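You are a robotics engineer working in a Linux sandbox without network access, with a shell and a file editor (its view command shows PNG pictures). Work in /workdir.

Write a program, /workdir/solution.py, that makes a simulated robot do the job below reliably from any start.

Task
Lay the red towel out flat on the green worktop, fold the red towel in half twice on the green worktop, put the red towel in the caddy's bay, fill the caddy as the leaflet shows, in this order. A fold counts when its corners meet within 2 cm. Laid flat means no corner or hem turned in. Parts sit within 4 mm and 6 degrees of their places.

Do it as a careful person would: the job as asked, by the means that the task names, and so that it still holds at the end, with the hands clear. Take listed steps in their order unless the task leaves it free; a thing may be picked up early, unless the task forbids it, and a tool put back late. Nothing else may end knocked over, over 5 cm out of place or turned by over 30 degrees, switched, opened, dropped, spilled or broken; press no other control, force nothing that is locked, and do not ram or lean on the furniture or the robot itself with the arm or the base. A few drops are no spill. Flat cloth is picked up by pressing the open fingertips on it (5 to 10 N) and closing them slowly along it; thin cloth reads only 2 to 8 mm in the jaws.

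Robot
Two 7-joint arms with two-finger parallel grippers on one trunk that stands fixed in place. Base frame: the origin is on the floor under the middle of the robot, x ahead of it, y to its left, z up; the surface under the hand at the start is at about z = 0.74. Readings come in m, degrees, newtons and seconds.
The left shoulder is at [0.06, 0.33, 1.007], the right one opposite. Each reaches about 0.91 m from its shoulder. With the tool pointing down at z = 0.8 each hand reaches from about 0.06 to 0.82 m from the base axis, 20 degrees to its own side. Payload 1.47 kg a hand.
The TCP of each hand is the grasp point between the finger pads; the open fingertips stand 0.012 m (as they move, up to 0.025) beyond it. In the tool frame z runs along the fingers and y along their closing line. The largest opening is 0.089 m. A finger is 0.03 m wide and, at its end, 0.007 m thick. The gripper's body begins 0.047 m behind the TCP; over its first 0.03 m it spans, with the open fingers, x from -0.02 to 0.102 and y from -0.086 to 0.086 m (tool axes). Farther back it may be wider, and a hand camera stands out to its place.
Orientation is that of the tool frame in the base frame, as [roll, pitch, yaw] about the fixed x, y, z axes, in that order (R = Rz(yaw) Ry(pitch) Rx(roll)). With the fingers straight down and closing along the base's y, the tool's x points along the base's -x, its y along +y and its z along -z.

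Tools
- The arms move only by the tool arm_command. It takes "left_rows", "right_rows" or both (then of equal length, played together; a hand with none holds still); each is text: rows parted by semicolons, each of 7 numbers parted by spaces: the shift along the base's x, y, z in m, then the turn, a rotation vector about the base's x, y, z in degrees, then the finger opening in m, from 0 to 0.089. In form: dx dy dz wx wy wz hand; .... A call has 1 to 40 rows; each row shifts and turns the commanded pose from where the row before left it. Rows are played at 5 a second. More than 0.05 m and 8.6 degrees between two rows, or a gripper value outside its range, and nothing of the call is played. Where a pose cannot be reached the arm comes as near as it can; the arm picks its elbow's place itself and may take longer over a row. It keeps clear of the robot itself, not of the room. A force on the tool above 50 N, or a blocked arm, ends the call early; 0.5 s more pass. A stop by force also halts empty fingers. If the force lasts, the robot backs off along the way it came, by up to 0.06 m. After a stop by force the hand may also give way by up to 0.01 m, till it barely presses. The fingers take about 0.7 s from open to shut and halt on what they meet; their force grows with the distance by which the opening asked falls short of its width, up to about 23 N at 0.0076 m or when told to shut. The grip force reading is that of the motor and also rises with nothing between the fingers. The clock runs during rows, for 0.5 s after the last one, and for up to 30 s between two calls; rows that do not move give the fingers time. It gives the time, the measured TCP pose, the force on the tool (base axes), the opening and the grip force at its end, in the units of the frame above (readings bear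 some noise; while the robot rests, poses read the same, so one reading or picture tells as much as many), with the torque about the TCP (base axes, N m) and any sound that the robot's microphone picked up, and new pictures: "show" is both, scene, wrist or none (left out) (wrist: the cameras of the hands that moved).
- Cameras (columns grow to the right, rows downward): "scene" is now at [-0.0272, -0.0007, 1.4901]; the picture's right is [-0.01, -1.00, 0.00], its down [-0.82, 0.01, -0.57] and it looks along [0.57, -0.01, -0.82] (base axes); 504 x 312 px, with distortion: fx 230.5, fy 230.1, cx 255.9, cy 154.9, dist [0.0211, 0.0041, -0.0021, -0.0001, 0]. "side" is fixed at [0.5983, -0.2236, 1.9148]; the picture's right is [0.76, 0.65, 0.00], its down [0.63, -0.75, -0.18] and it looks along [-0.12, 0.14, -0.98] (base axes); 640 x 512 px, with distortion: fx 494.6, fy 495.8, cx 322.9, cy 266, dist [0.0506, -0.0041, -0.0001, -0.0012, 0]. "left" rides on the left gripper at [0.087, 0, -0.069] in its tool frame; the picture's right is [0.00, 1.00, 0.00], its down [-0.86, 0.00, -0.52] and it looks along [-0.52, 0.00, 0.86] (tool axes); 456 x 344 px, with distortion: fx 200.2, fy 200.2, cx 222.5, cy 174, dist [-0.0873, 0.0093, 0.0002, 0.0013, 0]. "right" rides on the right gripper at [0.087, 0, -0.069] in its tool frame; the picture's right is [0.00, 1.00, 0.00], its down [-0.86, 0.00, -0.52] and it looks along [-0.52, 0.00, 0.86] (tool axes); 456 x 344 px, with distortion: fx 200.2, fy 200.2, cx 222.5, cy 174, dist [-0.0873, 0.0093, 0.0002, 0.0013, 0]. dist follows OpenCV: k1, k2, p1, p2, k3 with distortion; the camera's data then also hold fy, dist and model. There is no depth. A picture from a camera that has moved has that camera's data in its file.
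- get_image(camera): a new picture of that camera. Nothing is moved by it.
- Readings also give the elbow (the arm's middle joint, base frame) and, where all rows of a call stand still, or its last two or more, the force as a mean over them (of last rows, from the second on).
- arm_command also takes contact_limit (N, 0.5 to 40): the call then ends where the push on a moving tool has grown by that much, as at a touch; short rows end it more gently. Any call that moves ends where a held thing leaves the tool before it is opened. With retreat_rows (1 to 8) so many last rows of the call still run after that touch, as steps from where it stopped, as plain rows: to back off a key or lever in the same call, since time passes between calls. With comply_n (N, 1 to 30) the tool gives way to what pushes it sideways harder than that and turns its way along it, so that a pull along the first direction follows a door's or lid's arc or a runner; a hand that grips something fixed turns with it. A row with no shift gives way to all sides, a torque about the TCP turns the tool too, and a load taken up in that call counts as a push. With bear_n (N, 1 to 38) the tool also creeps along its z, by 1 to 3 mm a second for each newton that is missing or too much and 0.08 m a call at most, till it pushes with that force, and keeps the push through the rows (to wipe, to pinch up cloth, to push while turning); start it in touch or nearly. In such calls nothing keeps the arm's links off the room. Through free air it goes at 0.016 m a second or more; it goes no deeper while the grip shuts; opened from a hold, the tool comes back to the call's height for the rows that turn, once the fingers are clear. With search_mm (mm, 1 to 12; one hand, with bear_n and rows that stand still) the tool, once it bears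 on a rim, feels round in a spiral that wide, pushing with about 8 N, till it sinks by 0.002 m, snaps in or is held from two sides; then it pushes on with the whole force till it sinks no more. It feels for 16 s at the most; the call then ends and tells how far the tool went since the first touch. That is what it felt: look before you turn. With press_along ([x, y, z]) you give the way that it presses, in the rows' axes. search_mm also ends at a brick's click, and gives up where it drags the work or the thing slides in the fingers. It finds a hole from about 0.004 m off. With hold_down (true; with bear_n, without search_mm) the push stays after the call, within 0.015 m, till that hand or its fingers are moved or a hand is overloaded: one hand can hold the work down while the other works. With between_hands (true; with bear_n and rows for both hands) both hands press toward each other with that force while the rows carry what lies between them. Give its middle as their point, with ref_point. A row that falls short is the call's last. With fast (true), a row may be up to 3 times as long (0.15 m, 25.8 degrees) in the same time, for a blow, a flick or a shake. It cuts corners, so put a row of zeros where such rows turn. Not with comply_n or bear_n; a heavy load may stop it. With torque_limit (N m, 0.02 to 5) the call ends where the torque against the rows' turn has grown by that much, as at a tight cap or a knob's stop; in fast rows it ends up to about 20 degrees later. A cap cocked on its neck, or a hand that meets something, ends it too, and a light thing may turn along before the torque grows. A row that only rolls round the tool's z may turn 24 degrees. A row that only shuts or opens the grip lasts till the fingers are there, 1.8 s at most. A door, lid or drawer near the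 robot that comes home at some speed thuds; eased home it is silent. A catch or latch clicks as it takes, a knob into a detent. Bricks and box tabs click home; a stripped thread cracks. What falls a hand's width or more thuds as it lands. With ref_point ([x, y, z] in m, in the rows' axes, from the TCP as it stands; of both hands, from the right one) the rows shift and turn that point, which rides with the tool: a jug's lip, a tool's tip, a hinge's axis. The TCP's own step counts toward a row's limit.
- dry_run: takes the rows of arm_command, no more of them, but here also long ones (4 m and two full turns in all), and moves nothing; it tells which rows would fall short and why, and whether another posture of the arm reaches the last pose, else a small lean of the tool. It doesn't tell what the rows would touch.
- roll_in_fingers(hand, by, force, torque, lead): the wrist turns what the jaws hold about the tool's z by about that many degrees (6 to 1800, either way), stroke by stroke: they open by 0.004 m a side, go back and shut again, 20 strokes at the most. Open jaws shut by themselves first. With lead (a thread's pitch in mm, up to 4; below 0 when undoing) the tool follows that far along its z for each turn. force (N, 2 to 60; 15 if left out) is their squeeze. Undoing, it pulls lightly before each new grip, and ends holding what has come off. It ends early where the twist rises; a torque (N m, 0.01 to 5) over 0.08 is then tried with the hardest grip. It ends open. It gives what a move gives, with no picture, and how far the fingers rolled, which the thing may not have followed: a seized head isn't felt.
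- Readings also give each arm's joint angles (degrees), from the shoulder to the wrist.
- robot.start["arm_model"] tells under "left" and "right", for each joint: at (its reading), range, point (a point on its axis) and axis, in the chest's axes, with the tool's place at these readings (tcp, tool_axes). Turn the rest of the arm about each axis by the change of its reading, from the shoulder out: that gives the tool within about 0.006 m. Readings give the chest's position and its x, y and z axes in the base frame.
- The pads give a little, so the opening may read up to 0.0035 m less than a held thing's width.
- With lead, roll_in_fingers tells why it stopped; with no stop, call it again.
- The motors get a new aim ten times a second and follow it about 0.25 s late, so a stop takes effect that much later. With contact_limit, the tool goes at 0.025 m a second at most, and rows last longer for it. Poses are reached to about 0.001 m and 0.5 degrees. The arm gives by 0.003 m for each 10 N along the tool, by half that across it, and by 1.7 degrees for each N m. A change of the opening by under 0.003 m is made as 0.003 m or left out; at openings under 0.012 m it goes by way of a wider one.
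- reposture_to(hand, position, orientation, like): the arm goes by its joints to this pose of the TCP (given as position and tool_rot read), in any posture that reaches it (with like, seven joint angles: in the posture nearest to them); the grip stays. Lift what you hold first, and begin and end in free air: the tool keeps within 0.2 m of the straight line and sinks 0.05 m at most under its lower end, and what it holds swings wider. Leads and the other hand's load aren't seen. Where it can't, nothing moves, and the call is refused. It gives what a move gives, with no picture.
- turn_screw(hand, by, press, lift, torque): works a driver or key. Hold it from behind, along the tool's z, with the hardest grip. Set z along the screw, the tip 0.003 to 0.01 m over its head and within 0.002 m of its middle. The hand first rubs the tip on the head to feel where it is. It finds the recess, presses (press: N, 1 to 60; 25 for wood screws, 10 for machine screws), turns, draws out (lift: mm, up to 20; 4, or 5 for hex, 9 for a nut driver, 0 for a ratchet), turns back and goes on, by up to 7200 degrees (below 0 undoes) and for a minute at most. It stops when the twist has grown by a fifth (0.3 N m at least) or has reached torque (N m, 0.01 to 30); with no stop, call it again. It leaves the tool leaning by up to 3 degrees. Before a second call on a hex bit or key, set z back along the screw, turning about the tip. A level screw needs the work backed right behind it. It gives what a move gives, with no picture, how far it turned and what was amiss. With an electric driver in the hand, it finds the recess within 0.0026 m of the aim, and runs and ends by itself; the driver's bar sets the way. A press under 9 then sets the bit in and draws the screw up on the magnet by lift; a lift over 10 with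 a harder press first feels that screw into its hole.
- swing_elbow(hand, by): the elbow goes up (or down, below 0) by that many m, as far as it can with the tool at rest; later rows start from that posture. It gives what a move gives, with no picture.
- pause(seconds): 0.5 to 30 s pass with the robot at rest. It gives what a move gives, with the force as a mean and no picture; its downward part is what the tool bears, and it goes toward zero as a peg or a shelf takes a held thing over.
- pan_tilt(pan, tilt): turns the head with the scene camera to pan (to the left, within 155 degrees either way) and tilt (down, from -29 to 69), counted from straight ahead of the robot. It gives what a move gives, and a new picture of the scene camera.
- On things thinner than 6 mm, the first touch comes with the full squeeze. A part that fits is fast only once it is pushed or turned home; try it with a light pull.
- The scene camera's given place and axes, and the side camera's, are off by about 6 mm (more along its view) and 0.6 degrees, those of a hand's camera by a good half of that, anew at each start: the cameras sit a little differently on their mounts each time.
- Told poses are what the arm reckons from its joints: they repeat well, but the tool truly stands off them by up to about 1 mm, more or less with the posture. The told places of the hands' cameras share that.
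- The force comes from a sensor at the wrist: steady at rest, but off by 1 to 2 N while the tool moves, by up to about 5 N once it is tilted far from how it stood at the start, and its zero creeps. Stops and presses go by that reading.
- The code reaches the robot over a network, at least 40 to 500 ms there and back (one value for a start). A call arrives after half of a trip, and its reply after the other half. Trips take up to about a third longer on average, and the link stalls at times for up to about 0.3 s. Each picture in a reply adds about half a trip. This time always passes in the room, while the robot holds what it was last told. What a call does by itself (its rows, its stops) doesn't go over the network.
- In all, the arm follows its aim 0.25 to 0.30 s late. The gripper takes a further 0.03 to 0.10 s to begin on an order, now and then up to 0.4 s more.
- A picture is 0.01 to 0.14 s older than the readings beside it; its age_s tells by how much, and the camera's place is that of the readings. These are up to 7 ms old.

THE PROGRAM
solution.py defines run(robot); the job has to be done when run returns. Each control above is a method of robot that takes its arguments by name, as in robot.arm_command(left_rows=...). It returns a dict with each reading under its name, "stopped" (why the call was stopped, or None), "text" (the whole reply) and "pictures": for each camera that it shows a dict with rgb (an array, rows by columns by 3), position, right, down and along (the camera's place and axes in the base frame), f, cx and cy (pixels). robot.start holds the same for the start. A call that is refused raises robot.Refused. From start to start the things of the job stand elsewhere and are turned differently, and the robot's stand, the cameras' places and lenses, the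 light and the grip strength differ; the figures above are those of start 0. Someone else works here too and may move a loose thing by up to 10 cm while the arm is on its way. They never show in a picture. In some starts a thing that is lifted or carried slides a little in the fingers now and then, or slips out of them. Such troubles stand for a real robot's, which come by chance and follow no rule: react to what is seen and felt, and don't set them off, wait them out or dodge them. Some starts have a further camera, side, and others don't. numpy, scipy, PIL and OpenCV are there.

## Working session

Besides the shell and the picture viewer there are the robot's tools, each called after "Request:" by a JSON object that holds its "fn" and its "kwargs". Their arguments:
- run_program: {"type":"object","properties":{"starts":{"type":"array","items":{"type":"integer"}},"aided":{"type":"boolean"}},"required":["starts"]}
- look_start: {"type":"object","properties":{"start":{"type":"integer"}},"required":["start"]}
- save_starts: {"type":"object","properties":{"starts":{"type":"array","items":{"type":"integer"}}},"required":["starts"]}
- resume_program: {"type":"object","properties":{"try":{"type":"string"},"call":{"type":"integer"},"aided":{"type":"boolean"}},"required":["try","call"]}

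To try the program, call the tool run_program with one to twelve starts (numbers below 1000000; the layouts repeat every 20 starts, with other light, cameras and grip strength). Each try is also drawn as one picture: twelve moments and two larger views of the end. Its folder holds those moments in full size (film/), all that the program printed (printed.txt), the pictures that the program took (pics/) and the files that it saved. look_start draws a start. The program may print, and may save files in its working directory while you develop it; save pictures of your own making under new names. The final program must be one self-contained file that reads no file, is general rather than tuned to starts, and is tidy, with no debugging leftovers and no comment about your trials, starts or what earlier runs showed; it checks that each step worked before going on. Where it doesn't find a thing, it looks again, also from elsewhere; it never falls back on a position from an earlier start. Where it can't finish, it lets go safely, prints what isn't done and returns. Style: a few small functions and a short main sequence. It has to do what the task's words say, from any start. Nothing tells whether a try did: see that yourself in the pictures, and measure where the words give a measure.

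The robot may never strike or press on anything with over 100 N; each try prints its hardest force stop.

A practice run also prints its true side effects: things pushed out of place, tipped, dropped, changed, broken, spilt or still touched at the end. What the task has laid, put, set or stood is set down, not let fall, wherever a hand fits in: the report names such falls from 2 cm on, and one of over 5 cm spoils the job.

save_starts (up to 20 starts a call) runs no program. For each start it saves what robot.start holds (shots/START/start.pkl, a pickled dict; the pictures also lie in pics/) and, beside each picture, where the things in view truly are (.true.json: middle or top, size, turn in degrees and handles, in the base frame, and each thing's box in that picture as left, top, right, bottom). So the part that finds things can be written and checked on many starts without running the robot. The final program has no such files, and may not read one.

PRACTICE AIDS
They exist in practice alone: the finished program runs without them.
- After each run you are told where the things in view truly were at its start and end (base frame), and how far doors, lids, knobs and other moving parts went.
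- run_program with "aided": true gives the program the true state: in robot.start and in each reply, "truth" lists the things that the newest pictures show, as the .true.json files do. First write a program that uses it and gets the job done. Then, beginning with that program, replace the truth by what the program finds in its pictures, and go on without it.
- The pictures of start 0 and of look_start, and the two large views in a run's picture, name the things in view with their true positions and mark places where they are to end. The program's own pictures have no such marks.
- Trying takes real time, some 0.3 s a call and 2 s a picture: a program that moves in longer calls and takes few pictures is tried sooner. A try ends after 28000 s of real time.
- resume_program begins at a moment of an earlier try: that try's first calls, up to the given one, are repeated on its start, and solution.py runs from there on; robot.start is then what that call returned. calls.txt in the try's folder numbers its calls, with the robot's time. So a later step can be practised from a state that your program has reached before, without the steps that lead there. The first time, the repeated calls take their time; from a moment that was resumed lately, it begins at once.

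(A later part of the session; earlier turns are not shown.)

```bash
cd /workdir; python3 dev/t28.py 49
```

```text
42 (0.044, 0.044, True) f42.5 scrape#46 f5.5 tugs5 shear-4,-6 p23,23 F1 -5,2|-1,0 W136,134 p23,29 
   #118 corner 503,172,88 -4,3|11,-23 #121 [66,43]>-6,-1 
   #125 stack 156,229 -4,1|11,-10 halves -4,6 MAX 16 p75 gripped MAX 14 hanging MAX 24 in bay MAX 26 #137 stowed MAX 28
44 (0.044, 0.044, True) f6.4 tugs2 shear14,15 p24,56 F1 -8,-9|-9,-9 W135,134 p24,28 
   #66 corner 410,211,90 -7,-8|-3,-6 #69 [66,43]>-1,-9 
   #73 stack 156,229 -8,-8|12,-11 halves 5,-4 MAX 17 p104 gripped MAX 17 hanging MAX 20 in bay MAX 25 #86 stowed MAX 33
45 (0, 0, True) f6.9 tugs3 shear0,-2 p28,24 F1 -4,-1|-4,-1 W135,136 p24,28 
   #78 corner 499,105,88 -3,-1|1,-3 #81 [66,43]>-4,-4 
   #85 stack 157,228 -3,-1|14,-10 halves -6,2 MAX 17 p112 gripped MAX 16 hanging MAX 25 in bay MAX 22 #97 stowed MAX 20
48 (0.044, 0.044, False) f22.0 scrape#42 f3.4 tugs3 shear-11,-8 p23,23 F1 4,-6|4,-5 W135,135 p23,29 
   #107 corner 489,109,88 -1,12|3,-5 #110 [66,43]>-3,-5 
   #114 stack 158,230 -11,15|4,-5 halves -4,-1 MAX 19 p101 gripped MAX 16 hanging MAX 23 in bay MAX 17 #127 stowed MAX 15
51 (0.044, 0.044, False) f5.4 tugs2 shear10,21 p24,28 F1 -5,-9|-6,-11 W136,130 p24,24 p24,24 p24,24 #66 FAILED the strip's end was not caught failed MAX 378
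55 (0, 0, True) f3.7 tugs3 shear1,0 p29,29 F1 -1,-3|-5,-4 W137,137 p24,24 p24,24 p24,24 #79 FAILED the strip's end was not caught failed MAX 365
56 (0, 0, True) f4.9 tugs3 shear-4,1 p28,28 F1 -5,-1|-2,-1 W135,137 p24,28 
   #78 corner 492,136,90 -5,0|5,-9 #81 [66,43]>0,-8 
   #85 stack 163,225 -5,0|8,-8 halves 10,-6 MAX 19 p133 gripped MAX 13 hanging MAX 337 in bay MAX 286 #97 stowed MAX 312
57 (0.044, 0.044, True) f4.6 tugs3 shear6,7 p24,24 F1 -17,17|-4,-3 W137,135 p24,29 
   #78 corner 498,158,89 -17,17|1,-1 #81 [66,43]>-2,-10 
   #85 stack 164,223 -14,9|9,-7 halves 12,-8 MAX 36 p109 gripped MAX 17 hanging MAX 29 in bay MAX 23 #97 stowed MAX 23
60 (0.044, 0.044, True) f34.9 scrape#43 f3.6 tugs5 shear2,0 p23,23 F1 2,0|4,0 W136,137 p23,29 
   #110 corner 445,191,87 -4,3|3,0 #113 [66,43]>-1,-6 
   #117 stack 155,228 -5,7|3,0 halves -5,0 MAX 10 p140 gripped MAX 11 hanging MAX 282 in bay MAX 234 #130 stowed MAX 235
67 (0, 0, True) f34.2 scrape#51 f6.2 tugs6 shear-4,-7 p24,24 F1 3,1|4,-2 W136,135 p24,27 
   #127 corner 414,192,86 -4,3|3,-3 #130 [66,43]>-2,-7 
   #134 stack 154,223 -9,7|4,-3 halves 2,4 MAX 13 p129 gripped MAX 14 hanging MAX 311 in bay MAX 231 #147 stowed MAX 262
69 (0.044, 0.044, False) f23.5 scrape#47 f9.3 scrape#82 f50.0 scrape#103 f8.8 scrape#122 f7.4 tugs9 shear-5,0 p25,28 F1 4,-3|3,-2 W136,137 p25,28 
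   #195 corner 410,138,88 -5,9|2,-2 #198 [66,43]>-2,-5 
   #202 stack 156,227 -6,10|2,-2 halves -4,2 MAX 12 p112 gripped MAX 10 hanging MAX 22 in bay MAX 11 #214 stowed MAX 10
73 (0.044, 0.044, False) f27.1 scrape#42 f4.3 tugs5 shear-3,-3 p25,25 F1 2,-2|3,-2 W136,137 p25,29 
   #106 corner 547,186,88 -5,5|3,-1 #109 [66,43]>-3,-6 
   #113 stack 155,226 -8,12|3,-1 halves 0,0 MAX 15 p108 gripped MAX 15 hanging MAX 323 in bay MAX 282 #125 stowed MAX 280
```

```bash
cd /workdir; ls -la src dev; wc -l src/*
```

```text
dev:
total 472
drwxr-xr-x  2 agent agent  4096 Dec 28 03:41 .
drwxr-xr-x 10 agent agent  4096 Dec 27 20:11 ..
-rw-r--r--  1 agent agent   652 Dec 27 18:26 crop.py
-rw-r--r--  1 agent agent   815 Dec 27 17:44 e1.py
-rw-r--r--  1 agent agent  2976 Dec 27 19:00 e10.py
-rw-r--r--  1 agent agent  1370 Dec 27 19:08 e11.py
-rw-r--r--  1 agent agent  2695 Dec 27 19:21 e12.py
-rw-r--r--  1 agent agent  1474 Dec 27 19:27 e13.py
-rw-r--r--  1 agent agent  1806 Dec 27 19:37 e14.py
-rw-r--r--  1 agent agent  1841 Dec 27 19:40 e15.py
-rw-r--r--  1 agent agent  1841 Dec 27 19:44 e16.py
-rw-r--r--  1 agent agent   589 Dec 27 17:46 e2.py
-rw-r--r--  1 agent agent  1438 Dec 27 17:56 e3.py
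-rw-r--r--  1 agent agent  2784 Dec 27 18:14 e4.py
-rw-r--r--  1 agent agent  1773 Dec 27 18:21 e5.py
-rw-r--r--  1 agent agent   714 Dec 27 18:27 e6.py
-rw-r--r--  1 agent agent   933 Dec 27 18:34 e7.py
-rw-r--r--  1 agent agent  1501 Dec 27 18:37 e8.py
-rw-r--r--  1 agent agent  2000 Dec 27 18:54 e9.py
-rw-r--r--  1 agent agent 14777 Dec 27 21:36 g_towel_022.py
-rw-r--r--  1 agent agent 15753 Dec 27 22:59 g_towel_025.py
-rw-r--r--  1 agent agent 17183 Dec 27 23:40 g_towel_029.py
-rw-r--r--  1 agent agent 11773 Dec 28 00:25 g_towel_031.py
-rw-r--r--  1 agent agent 12583 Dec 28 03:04 g_towel_045.py
-rw-r--r--  1 agent agent   875 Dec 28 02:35 geo.py
-rw-r--r--  1 agent agent   775 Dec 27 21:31 hv.py
-rw-r--r--  1 agent agent   637 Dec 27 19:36 lay.py
-rw-r--r--  1 agent agent   275 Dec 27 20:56 lg.sh
-rw-r--r--  1 agent agent  2784 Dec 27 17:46 lib0.py
-rw-r--r--  1 agent agent  8695 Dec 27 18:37 lib1.py
-rw-r--r--  1 agent agent   773 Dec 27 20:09 load.py
-rw-r--r--  1 agent agent   151 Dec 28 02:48 m2.py
-rw-r--r--  1 agent agent   433 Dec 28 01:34 m3.py
-rw-r--r--  1 agent agent   455 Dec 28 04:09 m4.py
-rw-r--r--  1 agent agent   234 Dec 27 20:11 mk.sh
-rw-r--r--  1 agent agent  1015 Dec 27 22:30 mkr.sh
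-rw-r--r--  1 agent agent   867 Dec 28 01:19 mm.py
-rw-r--r--  1 agent agent   820 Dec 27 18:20 mont.py
-rw-r--r--  1 agent agent  1147 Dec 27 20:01 pm.py
-rw-r--r--  1 agent agent  1188 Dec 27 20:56 pv.py
-rw-r--r--  1 agent agent   812 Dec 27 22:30 r1.py
-rw-r--r--  1 agent agent  7493 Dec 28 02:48 r2.py
-rw-r--r--  1 agent agent  1746 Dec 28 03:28 r3.py
-rw-r--r--  1 agent agent   308 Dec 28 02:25 sh.sh
-rw-r--r--  1 agent agent  1573 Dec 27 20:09 sh19.pkl
-rw-r--r--  1 agent agent   620 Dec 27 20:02 t1.py
-rw-r--r--  1 agent agent  1018 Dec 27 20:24 t10.py
-rw-r--r--  1 agent agent   684 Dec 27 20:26 t11.py
-rw-r--r--  1 agent agent  1523 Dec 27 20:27 t12.py
-rw-r--r--  1 agent agent   959 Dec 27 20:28 t13.py
-rw-r--r--  1 agent agent   731 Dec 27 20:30 t14.py
-rw-r--r--  1 agent agent   664 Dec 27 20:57 t15.py
-rw-r--r--  1 agent agent   477 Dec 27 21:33 t16.py
-rw-r--r--  1 agent agent  1191 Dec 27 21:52 t17.py
-rw-r--r--  1 agent agent   752 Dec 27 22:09 t18.py
-rw-r--r--  1 agent agent  1028 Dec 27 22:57 t19.py
-rw-r--r--  1 agent agent   970 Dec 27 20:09 t2.py
-rw-r--r--  1 agent agent  1670 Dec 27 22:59 t20.py
-rw-r--r--  1 agent agent  1190 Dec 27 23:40 t21.py
-rw-r--r--  1 agent agent  1897 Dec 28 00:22 t22.py
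-rw-r--r--  1 agent agent   836 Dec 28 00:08 t23.py
-rw-r--r--  1 agent agent   778 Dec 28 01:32 t24.py
-rw-r--r--  1 agent agent  1625 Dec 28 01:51 t25.py
-rw-r--r--  1 agent agent   747 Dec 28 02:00 t26.py
-rw-r--r--  1 agent agent   552 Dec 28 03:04 t27.py
-rw-r--r--  1 agent agent  2032 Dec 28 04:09 t28.py
-rw-r--r--  1 agent agent   203 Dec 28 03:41 t29.py
-rw-r--r--  1 agent agent  1586 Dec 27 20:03 t3.py
-rw-r--r--  1 agent agent   843 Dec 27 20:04 t4.py
-rw-r--r--  1 agent agent   348 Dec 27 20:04 t5.py
-rw-r--r--  1 agent agent  1185 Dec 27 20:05 t6.py
-rw-r--r--  1 agent agent  1330 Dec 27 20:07 t7.py
-rw-r--r--  1 agent agent   971 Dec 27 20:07 t8.py
-rw-r--r--  1 agent agent   396 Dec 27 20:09 t9.py
-rw-r--r--  1 agent agent   807 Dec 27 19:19 v1.py
-rw-r--r--  1 agent agent  1103 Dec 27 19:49 v2.py
-rw-r--r--  1 agent agent  1023 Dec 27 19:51 v3.py
-rw-r--r--  1 agent agent  1656 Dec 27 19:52 v4.py
-rw-r--r--  1 agent agent   350 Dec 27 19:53 v5.py
-rw-r--r--  1 agent agent  3202 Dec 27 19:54 x1.py
-rw-r--r--  1 agent agent  1633 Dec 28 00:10 x10.py
-rw-r--r--  1 agent agent  4374 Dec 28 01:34 x11.py
-rw-r--r--  1 agent agent   874 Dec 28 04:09 x12.py
-rw-r--r--  1 agent agent   499 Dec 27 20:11 x2.py
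-rw-r--r--  1 agent agent   354 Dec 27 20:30 x3.py
-rw-r--r--  1 agent agent   692 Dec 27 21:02 x4.py
-rw-r--r--  1 agent agent   795 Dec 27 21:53 x5.py
-rw-r--r--  1 agent agent   846 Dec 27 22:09 x6.py
-rw-r--r--  1 agent agent  1364 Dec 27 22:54 x7.py
-rw-r--r--  1 agent agent   859 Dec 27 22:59 x8.py
-rw-r--r--  1 agent agent  2988 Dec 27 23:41 x9.py
-rw-r--r--  1 agent agent   649 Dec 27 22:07 zc.py
-rw-r--r--  1 agent agent  3941 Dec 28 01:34 zf.py
-rw-r--r--  1 agent agent  4585 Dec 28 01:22 zf_rim.py
-rw-r--r--  1 agent agent  3401 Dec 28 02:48 zh.py
-rw-r--r--  1 agent agent   689 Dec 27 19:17 zoom.py
-rw-r--r--  1 agent agent   419 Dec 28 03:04 zs.py
-rw-r--r--  1 agent agent   854 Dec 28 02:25 zz.py

src:
total 88
drwxr-xr-x  2 agent agent  4096 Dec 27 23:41 .
drwxr-xr-x 10 agent agent  4096 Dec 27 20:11 ..
-rw-r--r--  1 agent agent  9147 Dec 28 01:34 a_base.py
-rw-r--r--  1 agent agent  5284 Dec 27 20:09 b_view.py
-rw-r--r--  1 agent agent  3889 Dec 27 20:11 c_room.py
-rw-r--r--  1 agent agent  6306 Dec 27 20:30 d_items.py
-rw-r--r--  1 agent agent  5169 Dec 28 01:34 e_scene.py
-rw-r--r--  1 agent agent  9445 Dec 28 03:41 f_cloth.py
-rw-r--r--  1 agent agent 17617 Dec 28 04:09 g_towel.py
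-rw-r--r--  1 agent agent  8125 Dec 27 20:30 h_fill.py
  186 src/a_base.py
  118 src/b_view.py
   75 src/c_room.py
  120 src/d_items.py
  119 src/e_scene.py
  158 src/f_cloth.py
  342 src/g_towel.py
  165 src/h_fill.py
 1283 total
```

```bash
cd /workdir; cat src/a_base.py src/b_view.py
```

```text
"""Lay a towel flat, fold it twice, stow it in the caddy's bay and fill the caddy's holes.

A hand's pose is the array [x, y, z, heading, lean x, lean y, opening]: the heading is the
bearing from the TCP to the hand's camera, the lean is how far the fingers point off the vertical.
"""
import os, pickle, time  #DEV
from collections import namedtuple
from itertools import chain

import cv2
import numpy as np
from scipy import ndimage, optimize
from scipy.spatial.transform import Rotation

LEFT, RIGHT = "left", "right"
SHOULDER = {LEFT: np.array([0.06, 0.33, 1.007]), RIGHT: np.array([0.06, -0.33, 1.007])}
OPEN = 0.089
TABLE = 0.74
UP = np.array([0.0, 0.0, 1.0])
np.set_printoptions(precision=3, suppress=True, linewidth=200)  #DEV
def log(*a):  #DEV
    with open('log.txt', 'a') as f: print(*a, file=f)  #DEV


class Failed(Exception):
    """A step did not work out."""


# ---------------------------------------------------------------- geometry

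def unit(degrees):
    return np.array([np.cos(np.radians(degrees)), np.sin(np.radians(degrees))])


def bearing(vector):
    return np.degrees(np.arctan2(vector[1], vector[0]))


def wrap(degrees, period=360.0):
    return (degrees + period / 2) % period - period / 2


def length(vector):
    return np.linalg.norm(vector, axis=-1)


def turned(points, degrees):
    return np.asarray(points) @ np.array([unit(degrees), unit(degrees + 90)])


def pose(xy, z, heading, opening, lean=(0, 0)):
    return np.array([xy[0], xy[1], z, heading, lean[0], lean[1], opening], float)


def changed(old, shift=(0, 0, 0), z=None, heading=None, lean=None, opening=None):
    new = old.copy()
    new[:len(shift)] += shift
    for index, value in ((2, z), (3, heading), (slice(4, 6), lean), (6, opening)):
        if value is not None:
            new[index] = value
    return new


def attitude(p):
    return Rotation.from_rotvec([p[5], -p[4], 0], degrees=True) * Rotation.from_euler("xz", [180, p[3]], degrees=True)


def azimuth(hand, xy):
    return bearing(np.asarray(xy)[:2] - SHOULDER[hand][:2])


def wrist(hand, p):
    """Where a pose puts the wrist, counted from the shoulder."""
    outward = np.append(unit(azimuth(hand, p)), 0)
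    along = attitude(p).apply(UP)
    across = outward - along * (outward @ along)
    return p[:3] - 0.247 * along - 0.076 * across / length(across) - SHOULDER[hand]


def wrist_out(hand, p):
    return wrist(hand, p)[:2] @ unit(azimuth(hand, p))


def reachable(hand, p):
    """Whether the wrist is within reach and off the shoulder's vertical."""
    return wrist_out(hand, p) > 0.12 and 0.16 < length(wrist(hand, p)) < 0.635


def in_reach(hand, p, toward=None):
    """The pose, leant as little as makes it reachable: along a bearing, or else to or from the shoulder."""
    way = unit(azimuth(hand, p) if toward is None else toward)
    leant = (changed(p, lean=p[4:6] + extra * way) for extra in sorted(range(-60, 61), key=abs))
    return next((q for q in leant if reachable(hand, q)), p)


def turnable(hand, xy, heading):
    """The heading nearest to the wanted one that the wrist's last joint allows at this place."""
    return azimuth(hand, xy) + np.clip(wrap(heading - azimuth(hand, xy)), -165, 165)


# ---------------------------------------------------------------- arms

class Arms:
    """Moves the hands through poses and takes their pictures."""

    def __init__(self, robot):
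        self.robot = robot
        self.state = robot.start
        self.opening = {LEFT: OPEN, RIGHT: OPEN}
        self.camera_shift = {LEFT: np.zeros(3), RIGHT: np.zeros(3)}
        self.n = 0; self.things = {}  #DEV
        for h in self.opening:  #DEV
            self.opening[h] = 0.0 if self.state[h + '_finger_force'] > 8 or self.state[h + '_grip_width'] < 0.009 else min(OPEN, self.state[h + '_grip_width'])  #DEV

    def at(self, hand):
        turn = Rotation.from_euler("xyz", self.state[hand + "_tool_rot"], degrees=True)
        along = turn.apply([0, 0, 1])
        lean = unit(bearing(along)) * np.degrees(np.arccos(np.clip(-along[2], -1, 1)))
        heading = bearing((Rotation.from_rotvec([-lean[1], lean[0], 0], degrees=True) * turn).apply([1, 0, 0]))
        place = self.state[hand + "_position"]
        wound = azimuth(hand, place) + self.state[hand + "_joint angles"][6] * (1 if hand == LEFT else -1)
        return pose(place, place[2], wound + wrap(heading - wound), self.opening[hand], lean)

    def width(self, hand):
        return self.state[hand + "_grip_width"]

    def twisted(self, hand):
        """Whether the upper arm has rolled so far that the shoulder will soon be at its end."""
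        return abs(self.state[hand + "_joint angles"][2]) > 75

    def move(self, paths, step=0.045, rest=0, **options):
        """Go through each hand's list of poses, leg by leg together; tells whether the hands fell short."""
        paths = {hand: np.vstack([self.at(hand), path]) for hand, path in paths.items()}
        rows = {hand: [] for hand in paths}
        for leg in range(len(next(iter(paths.values()))) - 1):
            spans = [path[leg + 1] - path[leg] for path in paths.values()]
            count = max(max(length(s[:3]) / step, (abs(s[3]) + length(s[4:6])) / 8, 1) for s in spans)
            for hand, path in paths.items():
                poses = np.linspace(path[leg], path[leg + 1], int(np.ceil(count)) + 1)
                rows[hand] += [[*(b[:3] - a[:3]), *(attitude(b) * attitude(a).inv()).as_rotvec(degrees=True), b[6]]
                               for a, b in zip(poses, poses[1:])]
        self.play({hand: r + [[0] * 6 + r[-1][6:]] * rest for hand, r in rows.items()}, **options)
        return bool(self.state["stopped"]) or any(length(self.at(hand)[:3] - path[-1, :3]) > 0.012 for hand, path in paths.items())

    def play(self, rows, **options):
        """Play rows in calls that each turn the hands by a limited angle, since the elbows swing along."""
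        rows = {hand: np.array(r, float) for hand, r in rows.items()}
        while len(next(iter(rows.values()))):
            count = min(40, *(np.sum(np.cumsum(abs(r[:, 5])) < 95) for r in rows.values()))
            for hand in rows:
                self.mind_elbow(hand)
            texts = {hand + "_rows": ";".join(" ".join(f"{v:.5f}" for v in row) for row in r[:count]) for hand, r in rows.items()}
            t0 = self.state['time_s']  #DEV
            self.state = self.robot.arm_command(**texts, **options)
            self.opening.update({hand: r[:count][-1, 6] for hand, r in rows.items()})
            self.n += 1; s = self.state  #DEV
            short = [l[:130] for l in s['text'].split('\n') if 'out of reach' in l or 'sound' in l or 'clear of' in l or 'first touch' in l]  #DEV
            log(f"#{self.n} t={s['time_s']:.1f} ({s['time_s']-t0:.1f})", *[f"{h[0].upper()} {self.at(h)[:3]} {self.at(h)[3:6].round().astype(int)} F{s[h+'_force']} w{s[h+'_grip_width']} j{np.round(s[h+'_joint angles']).astype(int)}" for h in rows], (s['stopped'] or '')[:110], *short)  #DEV
            for t in s.get('truth') or []:  #DEV
                if t['name'] == 'red towel' and getattr(self, 'trace', 0): log('   T', np.round(np.array(t['own_corners']) * 1000).astype(int).tolist())  #DEV
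            if self.state["stopped"]:
                return
            rows = {hand: r[count:] for hand, r in rows.items()}

    def mind_elbow(self, hand):
        """Raise an elbow that has swung aside, where it might meet a wall."""
        reach = wrist(hand, self.at(hand))
        elbow = self.state[hand + "_elbow"] - SHOULDER[hand]
        aside = elbow[:2] @ unit(bearing(reach) + 90)
        if abs(aside) > 0.02 + 0.35 * length(np.cross(elbow, reach)) / length(reach):
            self.state = self.robot.swing_elbow(hand=hand, by=0.3)
            self.n += 1; log(f"#{self.n} t={self.state['time_s']:.1f} swing", hand, elbow, self.state[hand + '_elbow'] - SHOULDER[hand], self.state['stopped'])  #DEV

    def unwind(self, hand, p):
        """Go by the joints to a pose, with the elbow up and the wrist in the middle of its range."""
        swing = azimuth(hand, p) * (-1 if hand == LEFT else 1)
        self.state = self.robot.reposture_to(hand=hand, position=list(p[:3]), like=[swing, -30, 0, 135, 0, 60, swing],
                                             orientation=list(attitude(p).as_euler("xyz", degrees=True)))
        self.n += 1; log(f"#{self.n} t={self.state['time_s']:.1f} reposture", hand, self.state[hand + '_joint angles'], self.state['stopped'])  #DEV

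    def look(self, hand):
        reply = self.robot.get_image(camera=hand)
        self.n += 1; self.things.update({t['name']: t for t in reply.get('truth') or []})  #DEV
        pickle.dump({'pic': reply['pictures'][hand], 'truth': dict(self.things), 'at': self.at(hand), 'hand': hand, 'shift': self.camera_shift[hand], 'width': self.width(hand)}, open(f'p{self.n:03d}.pkl', 'wb'))  #DEV
        t = self.things.get('red towel'); log(f'#{self.n} look', hand, *([np.round(np.array(t['own_corners']) * 1000).astype(int).tolist(), t['lies_open']] if t else []))  #DEV
        return View(reply["pictures"][hand], self.camera_shift[hand], self.width(hand))


# ---------------------------------------------------------------- pictures

MOUNT = np.array([0.0868, 0.0, -0.07])
CAMERA_AXES = np.array([[0, 1, 0], [-0.856, 0, -0.517], [-0.517, 0, 0.856]])


class View:
    """A hand camera's picture, with colours told against the worktop's green."""

    def __init__(self, picture, shift, opening):
        self.picture = picture
        self.tool_axes = CAMERA_AXES.T @ np.array([picture["right"], picture["down"], picture["along"]])
        self.eye = picture["position"] + shift @ self.tool_axes
        rgb = cv2.GaussianBlur(picture["rgb"].astype(np.float32), (0, 0), 0.7) + 3
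        tones = np.log(np.dstack([rgb[..., 0] / rgb[..., 1], rgb[..., 2] / rgb[..., 1], rgb.mean(-1)]))
        green = (abs(tones[..., 0] + tones[..., 1] + 0.38) < 0.13) & (abs(tones[..., 1] + 0.26) < 0.18) & (tones[..., 2] > 3.5)
        worktop = np.median(tones[green], axis=0) if green.sum() > 500 else np.array([-0.1, -0.26, 4.8], np.float32)
        self.tones = tones - worktop
        self.clear = np.ones(green.shape, np.uint8)
        self.clear[199:] = 0
        if opening > 0.085:
            self.clear[:300, 165:280] = 1

    def pixels(self, points):
        p = self.picture
        rays = np.asarray(points, float) - self.eye
        depth = np.maximum(rays @ p["along"], 1e-6)
        x, y = rays @ p["right"] / depth, rays @ p["down"] / depth
        k1, k2, p1, p2, k3 = p["dist"]
        r2 = np.minimum(x * x + y * y, 4)
        radial = 1 + r2 * (k1 + r2 * (k2 + r2 * k3))
        columns = p["f"] * (x * radial + 2 * p1 * x * y + p2 * (r2 + 2 * x * x)) + p["cx"]
        rows = p["fy"] * (y * radial + p1 * (r2 + 2 * y * y) + 2 * p2 * x * y) + p["cy"]
        return np.array([rows, columns])



class Plan:
    """A view redrawn as a map of a level plane; what the camera does not see is NaN."""

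    def __init__(self, view, low, high, z=TABLE, step=0.001):
        self.low, self.z, self.step, self.eye = np.array(low), z, step, view.eye
        self.xy = grid(low, high, step)
        rows, columns = view.pixels(np.dstack([self.xy, np.full(self.xy.shape[:2], z)])).astype(np.float32)
        tones = cv2.remap(view.tones, columns, rows, cv2.INTER_LINEAR)
        self.seen = cv2.remap(view.clear, columns, rows, cv2.INTER_NEAREST) > 0
        tones[~self.seen] = np.nan
        self.red, self.blue, self.light = np.moveaxis(tones, -1, 0)

    def cells(self, xy):
        return (np.asarray(xy) - self.low) / self.step

    def sample(self, layer, xy):
        return ndimage.map_coordinates(layer, np.moveaxis(self.cells(xy), -1, 0), order=1, cval=np.nan, output=float)

    def shadow(self, points):
        """Where points in space are seen on the plane."""
        return self.eye[:2] + (points[:, :2] - self.eye[:2]) * (self.eye[2] - self.z) / (self.eye[2] - points[:, 2:])


def grid(low, high, step):
    return np.stack(np.meshgrid(np.arange(low[0], high[0], step), np.arange(low[1], high[1], step), indexing="ij"), -1)


def circle(radius, count=24):
    return radius * unit(np.linspace(0, 360, count, endpoint=False)).T


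def box(half_x, half_y):
    return np.array([[1, 1], [-1, 1], [-1, -1], [1, -1], [1, 1]]) * [half_x, half_y]


def ramp(values, zero, one):
    return np.clip((values - zero) / (one - zero), 0, 1)


def blobs(mask, least):
    """The connected parts of a mask that have at least so many cells, the largest first."""
    labels, _ = ndimage.label(mask)
    sizes = np.bincount(labels.ravel())[1:]
    return [labels == index + 1 for index in np.argsort(-sizes) if sizes[index] >= least]


def outline(corners, count):
    return np.concatenate([np.linspace(a, b, count + 2)[1:-1] for a, b in zip(corners, corners[1:])])


def climb(score, start, steps):
    """The parameters near the start that give the highest score."""
    simplex = np.vstack([np.zeros(len(start)), np.eye(len(start))])
    found = optimize.minimize(lambda v: -score(start + v * steps), simplex[0], method="Nelder-Mead",
                              options={"initial_simplex": simplex, "xatol": 0.02, "fatol": 1e-3})
    return start + found.x * steps


def finger_edges(opening, margin):
    """Points round the silhouette of both open fingertips, in the tool frame."""
    front, back, tip = 0.016 + margin, 0.0132 + margin, 0.0097 + margin
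    inner, outer = opening / 2 - margin, opening / 2 + 0.0075 + margin
    edge = outline(np.array([[front, outer, -0.004], [front, outer, tip], [front, inner, tip],
                             [-back, inner, tip], [-back, inner, -0.008]]), 8)
    return np.vstack([edge, edge * [1, -1, 1]])


def camera_shift(view, opening):
    """How far the camera sits from its told place, from where it sees the fingertips, and how clearly it does."""
    def contrast(shift, margin):
        inside, outside = (view.pixels(view.eye + (finger_edges(opening, m) - MOUNT - shift) @ view.tool_axes)
                           for m in (-margin, margin))
        return np.mean(ndimage.map_coordinates(shade, outside, order=1) - ndimage.map_coordinates(shade, inside, order=1))

    shade = np.exp(view.tones[..., 2])
    shift = np.zeros(3)
    for margin in (0.005, 0.002, 0.0007):
        shift = climb(lambda s: contrast(s, margin), shift, margin)
    return shift, contrast(shift, 0.002)
```

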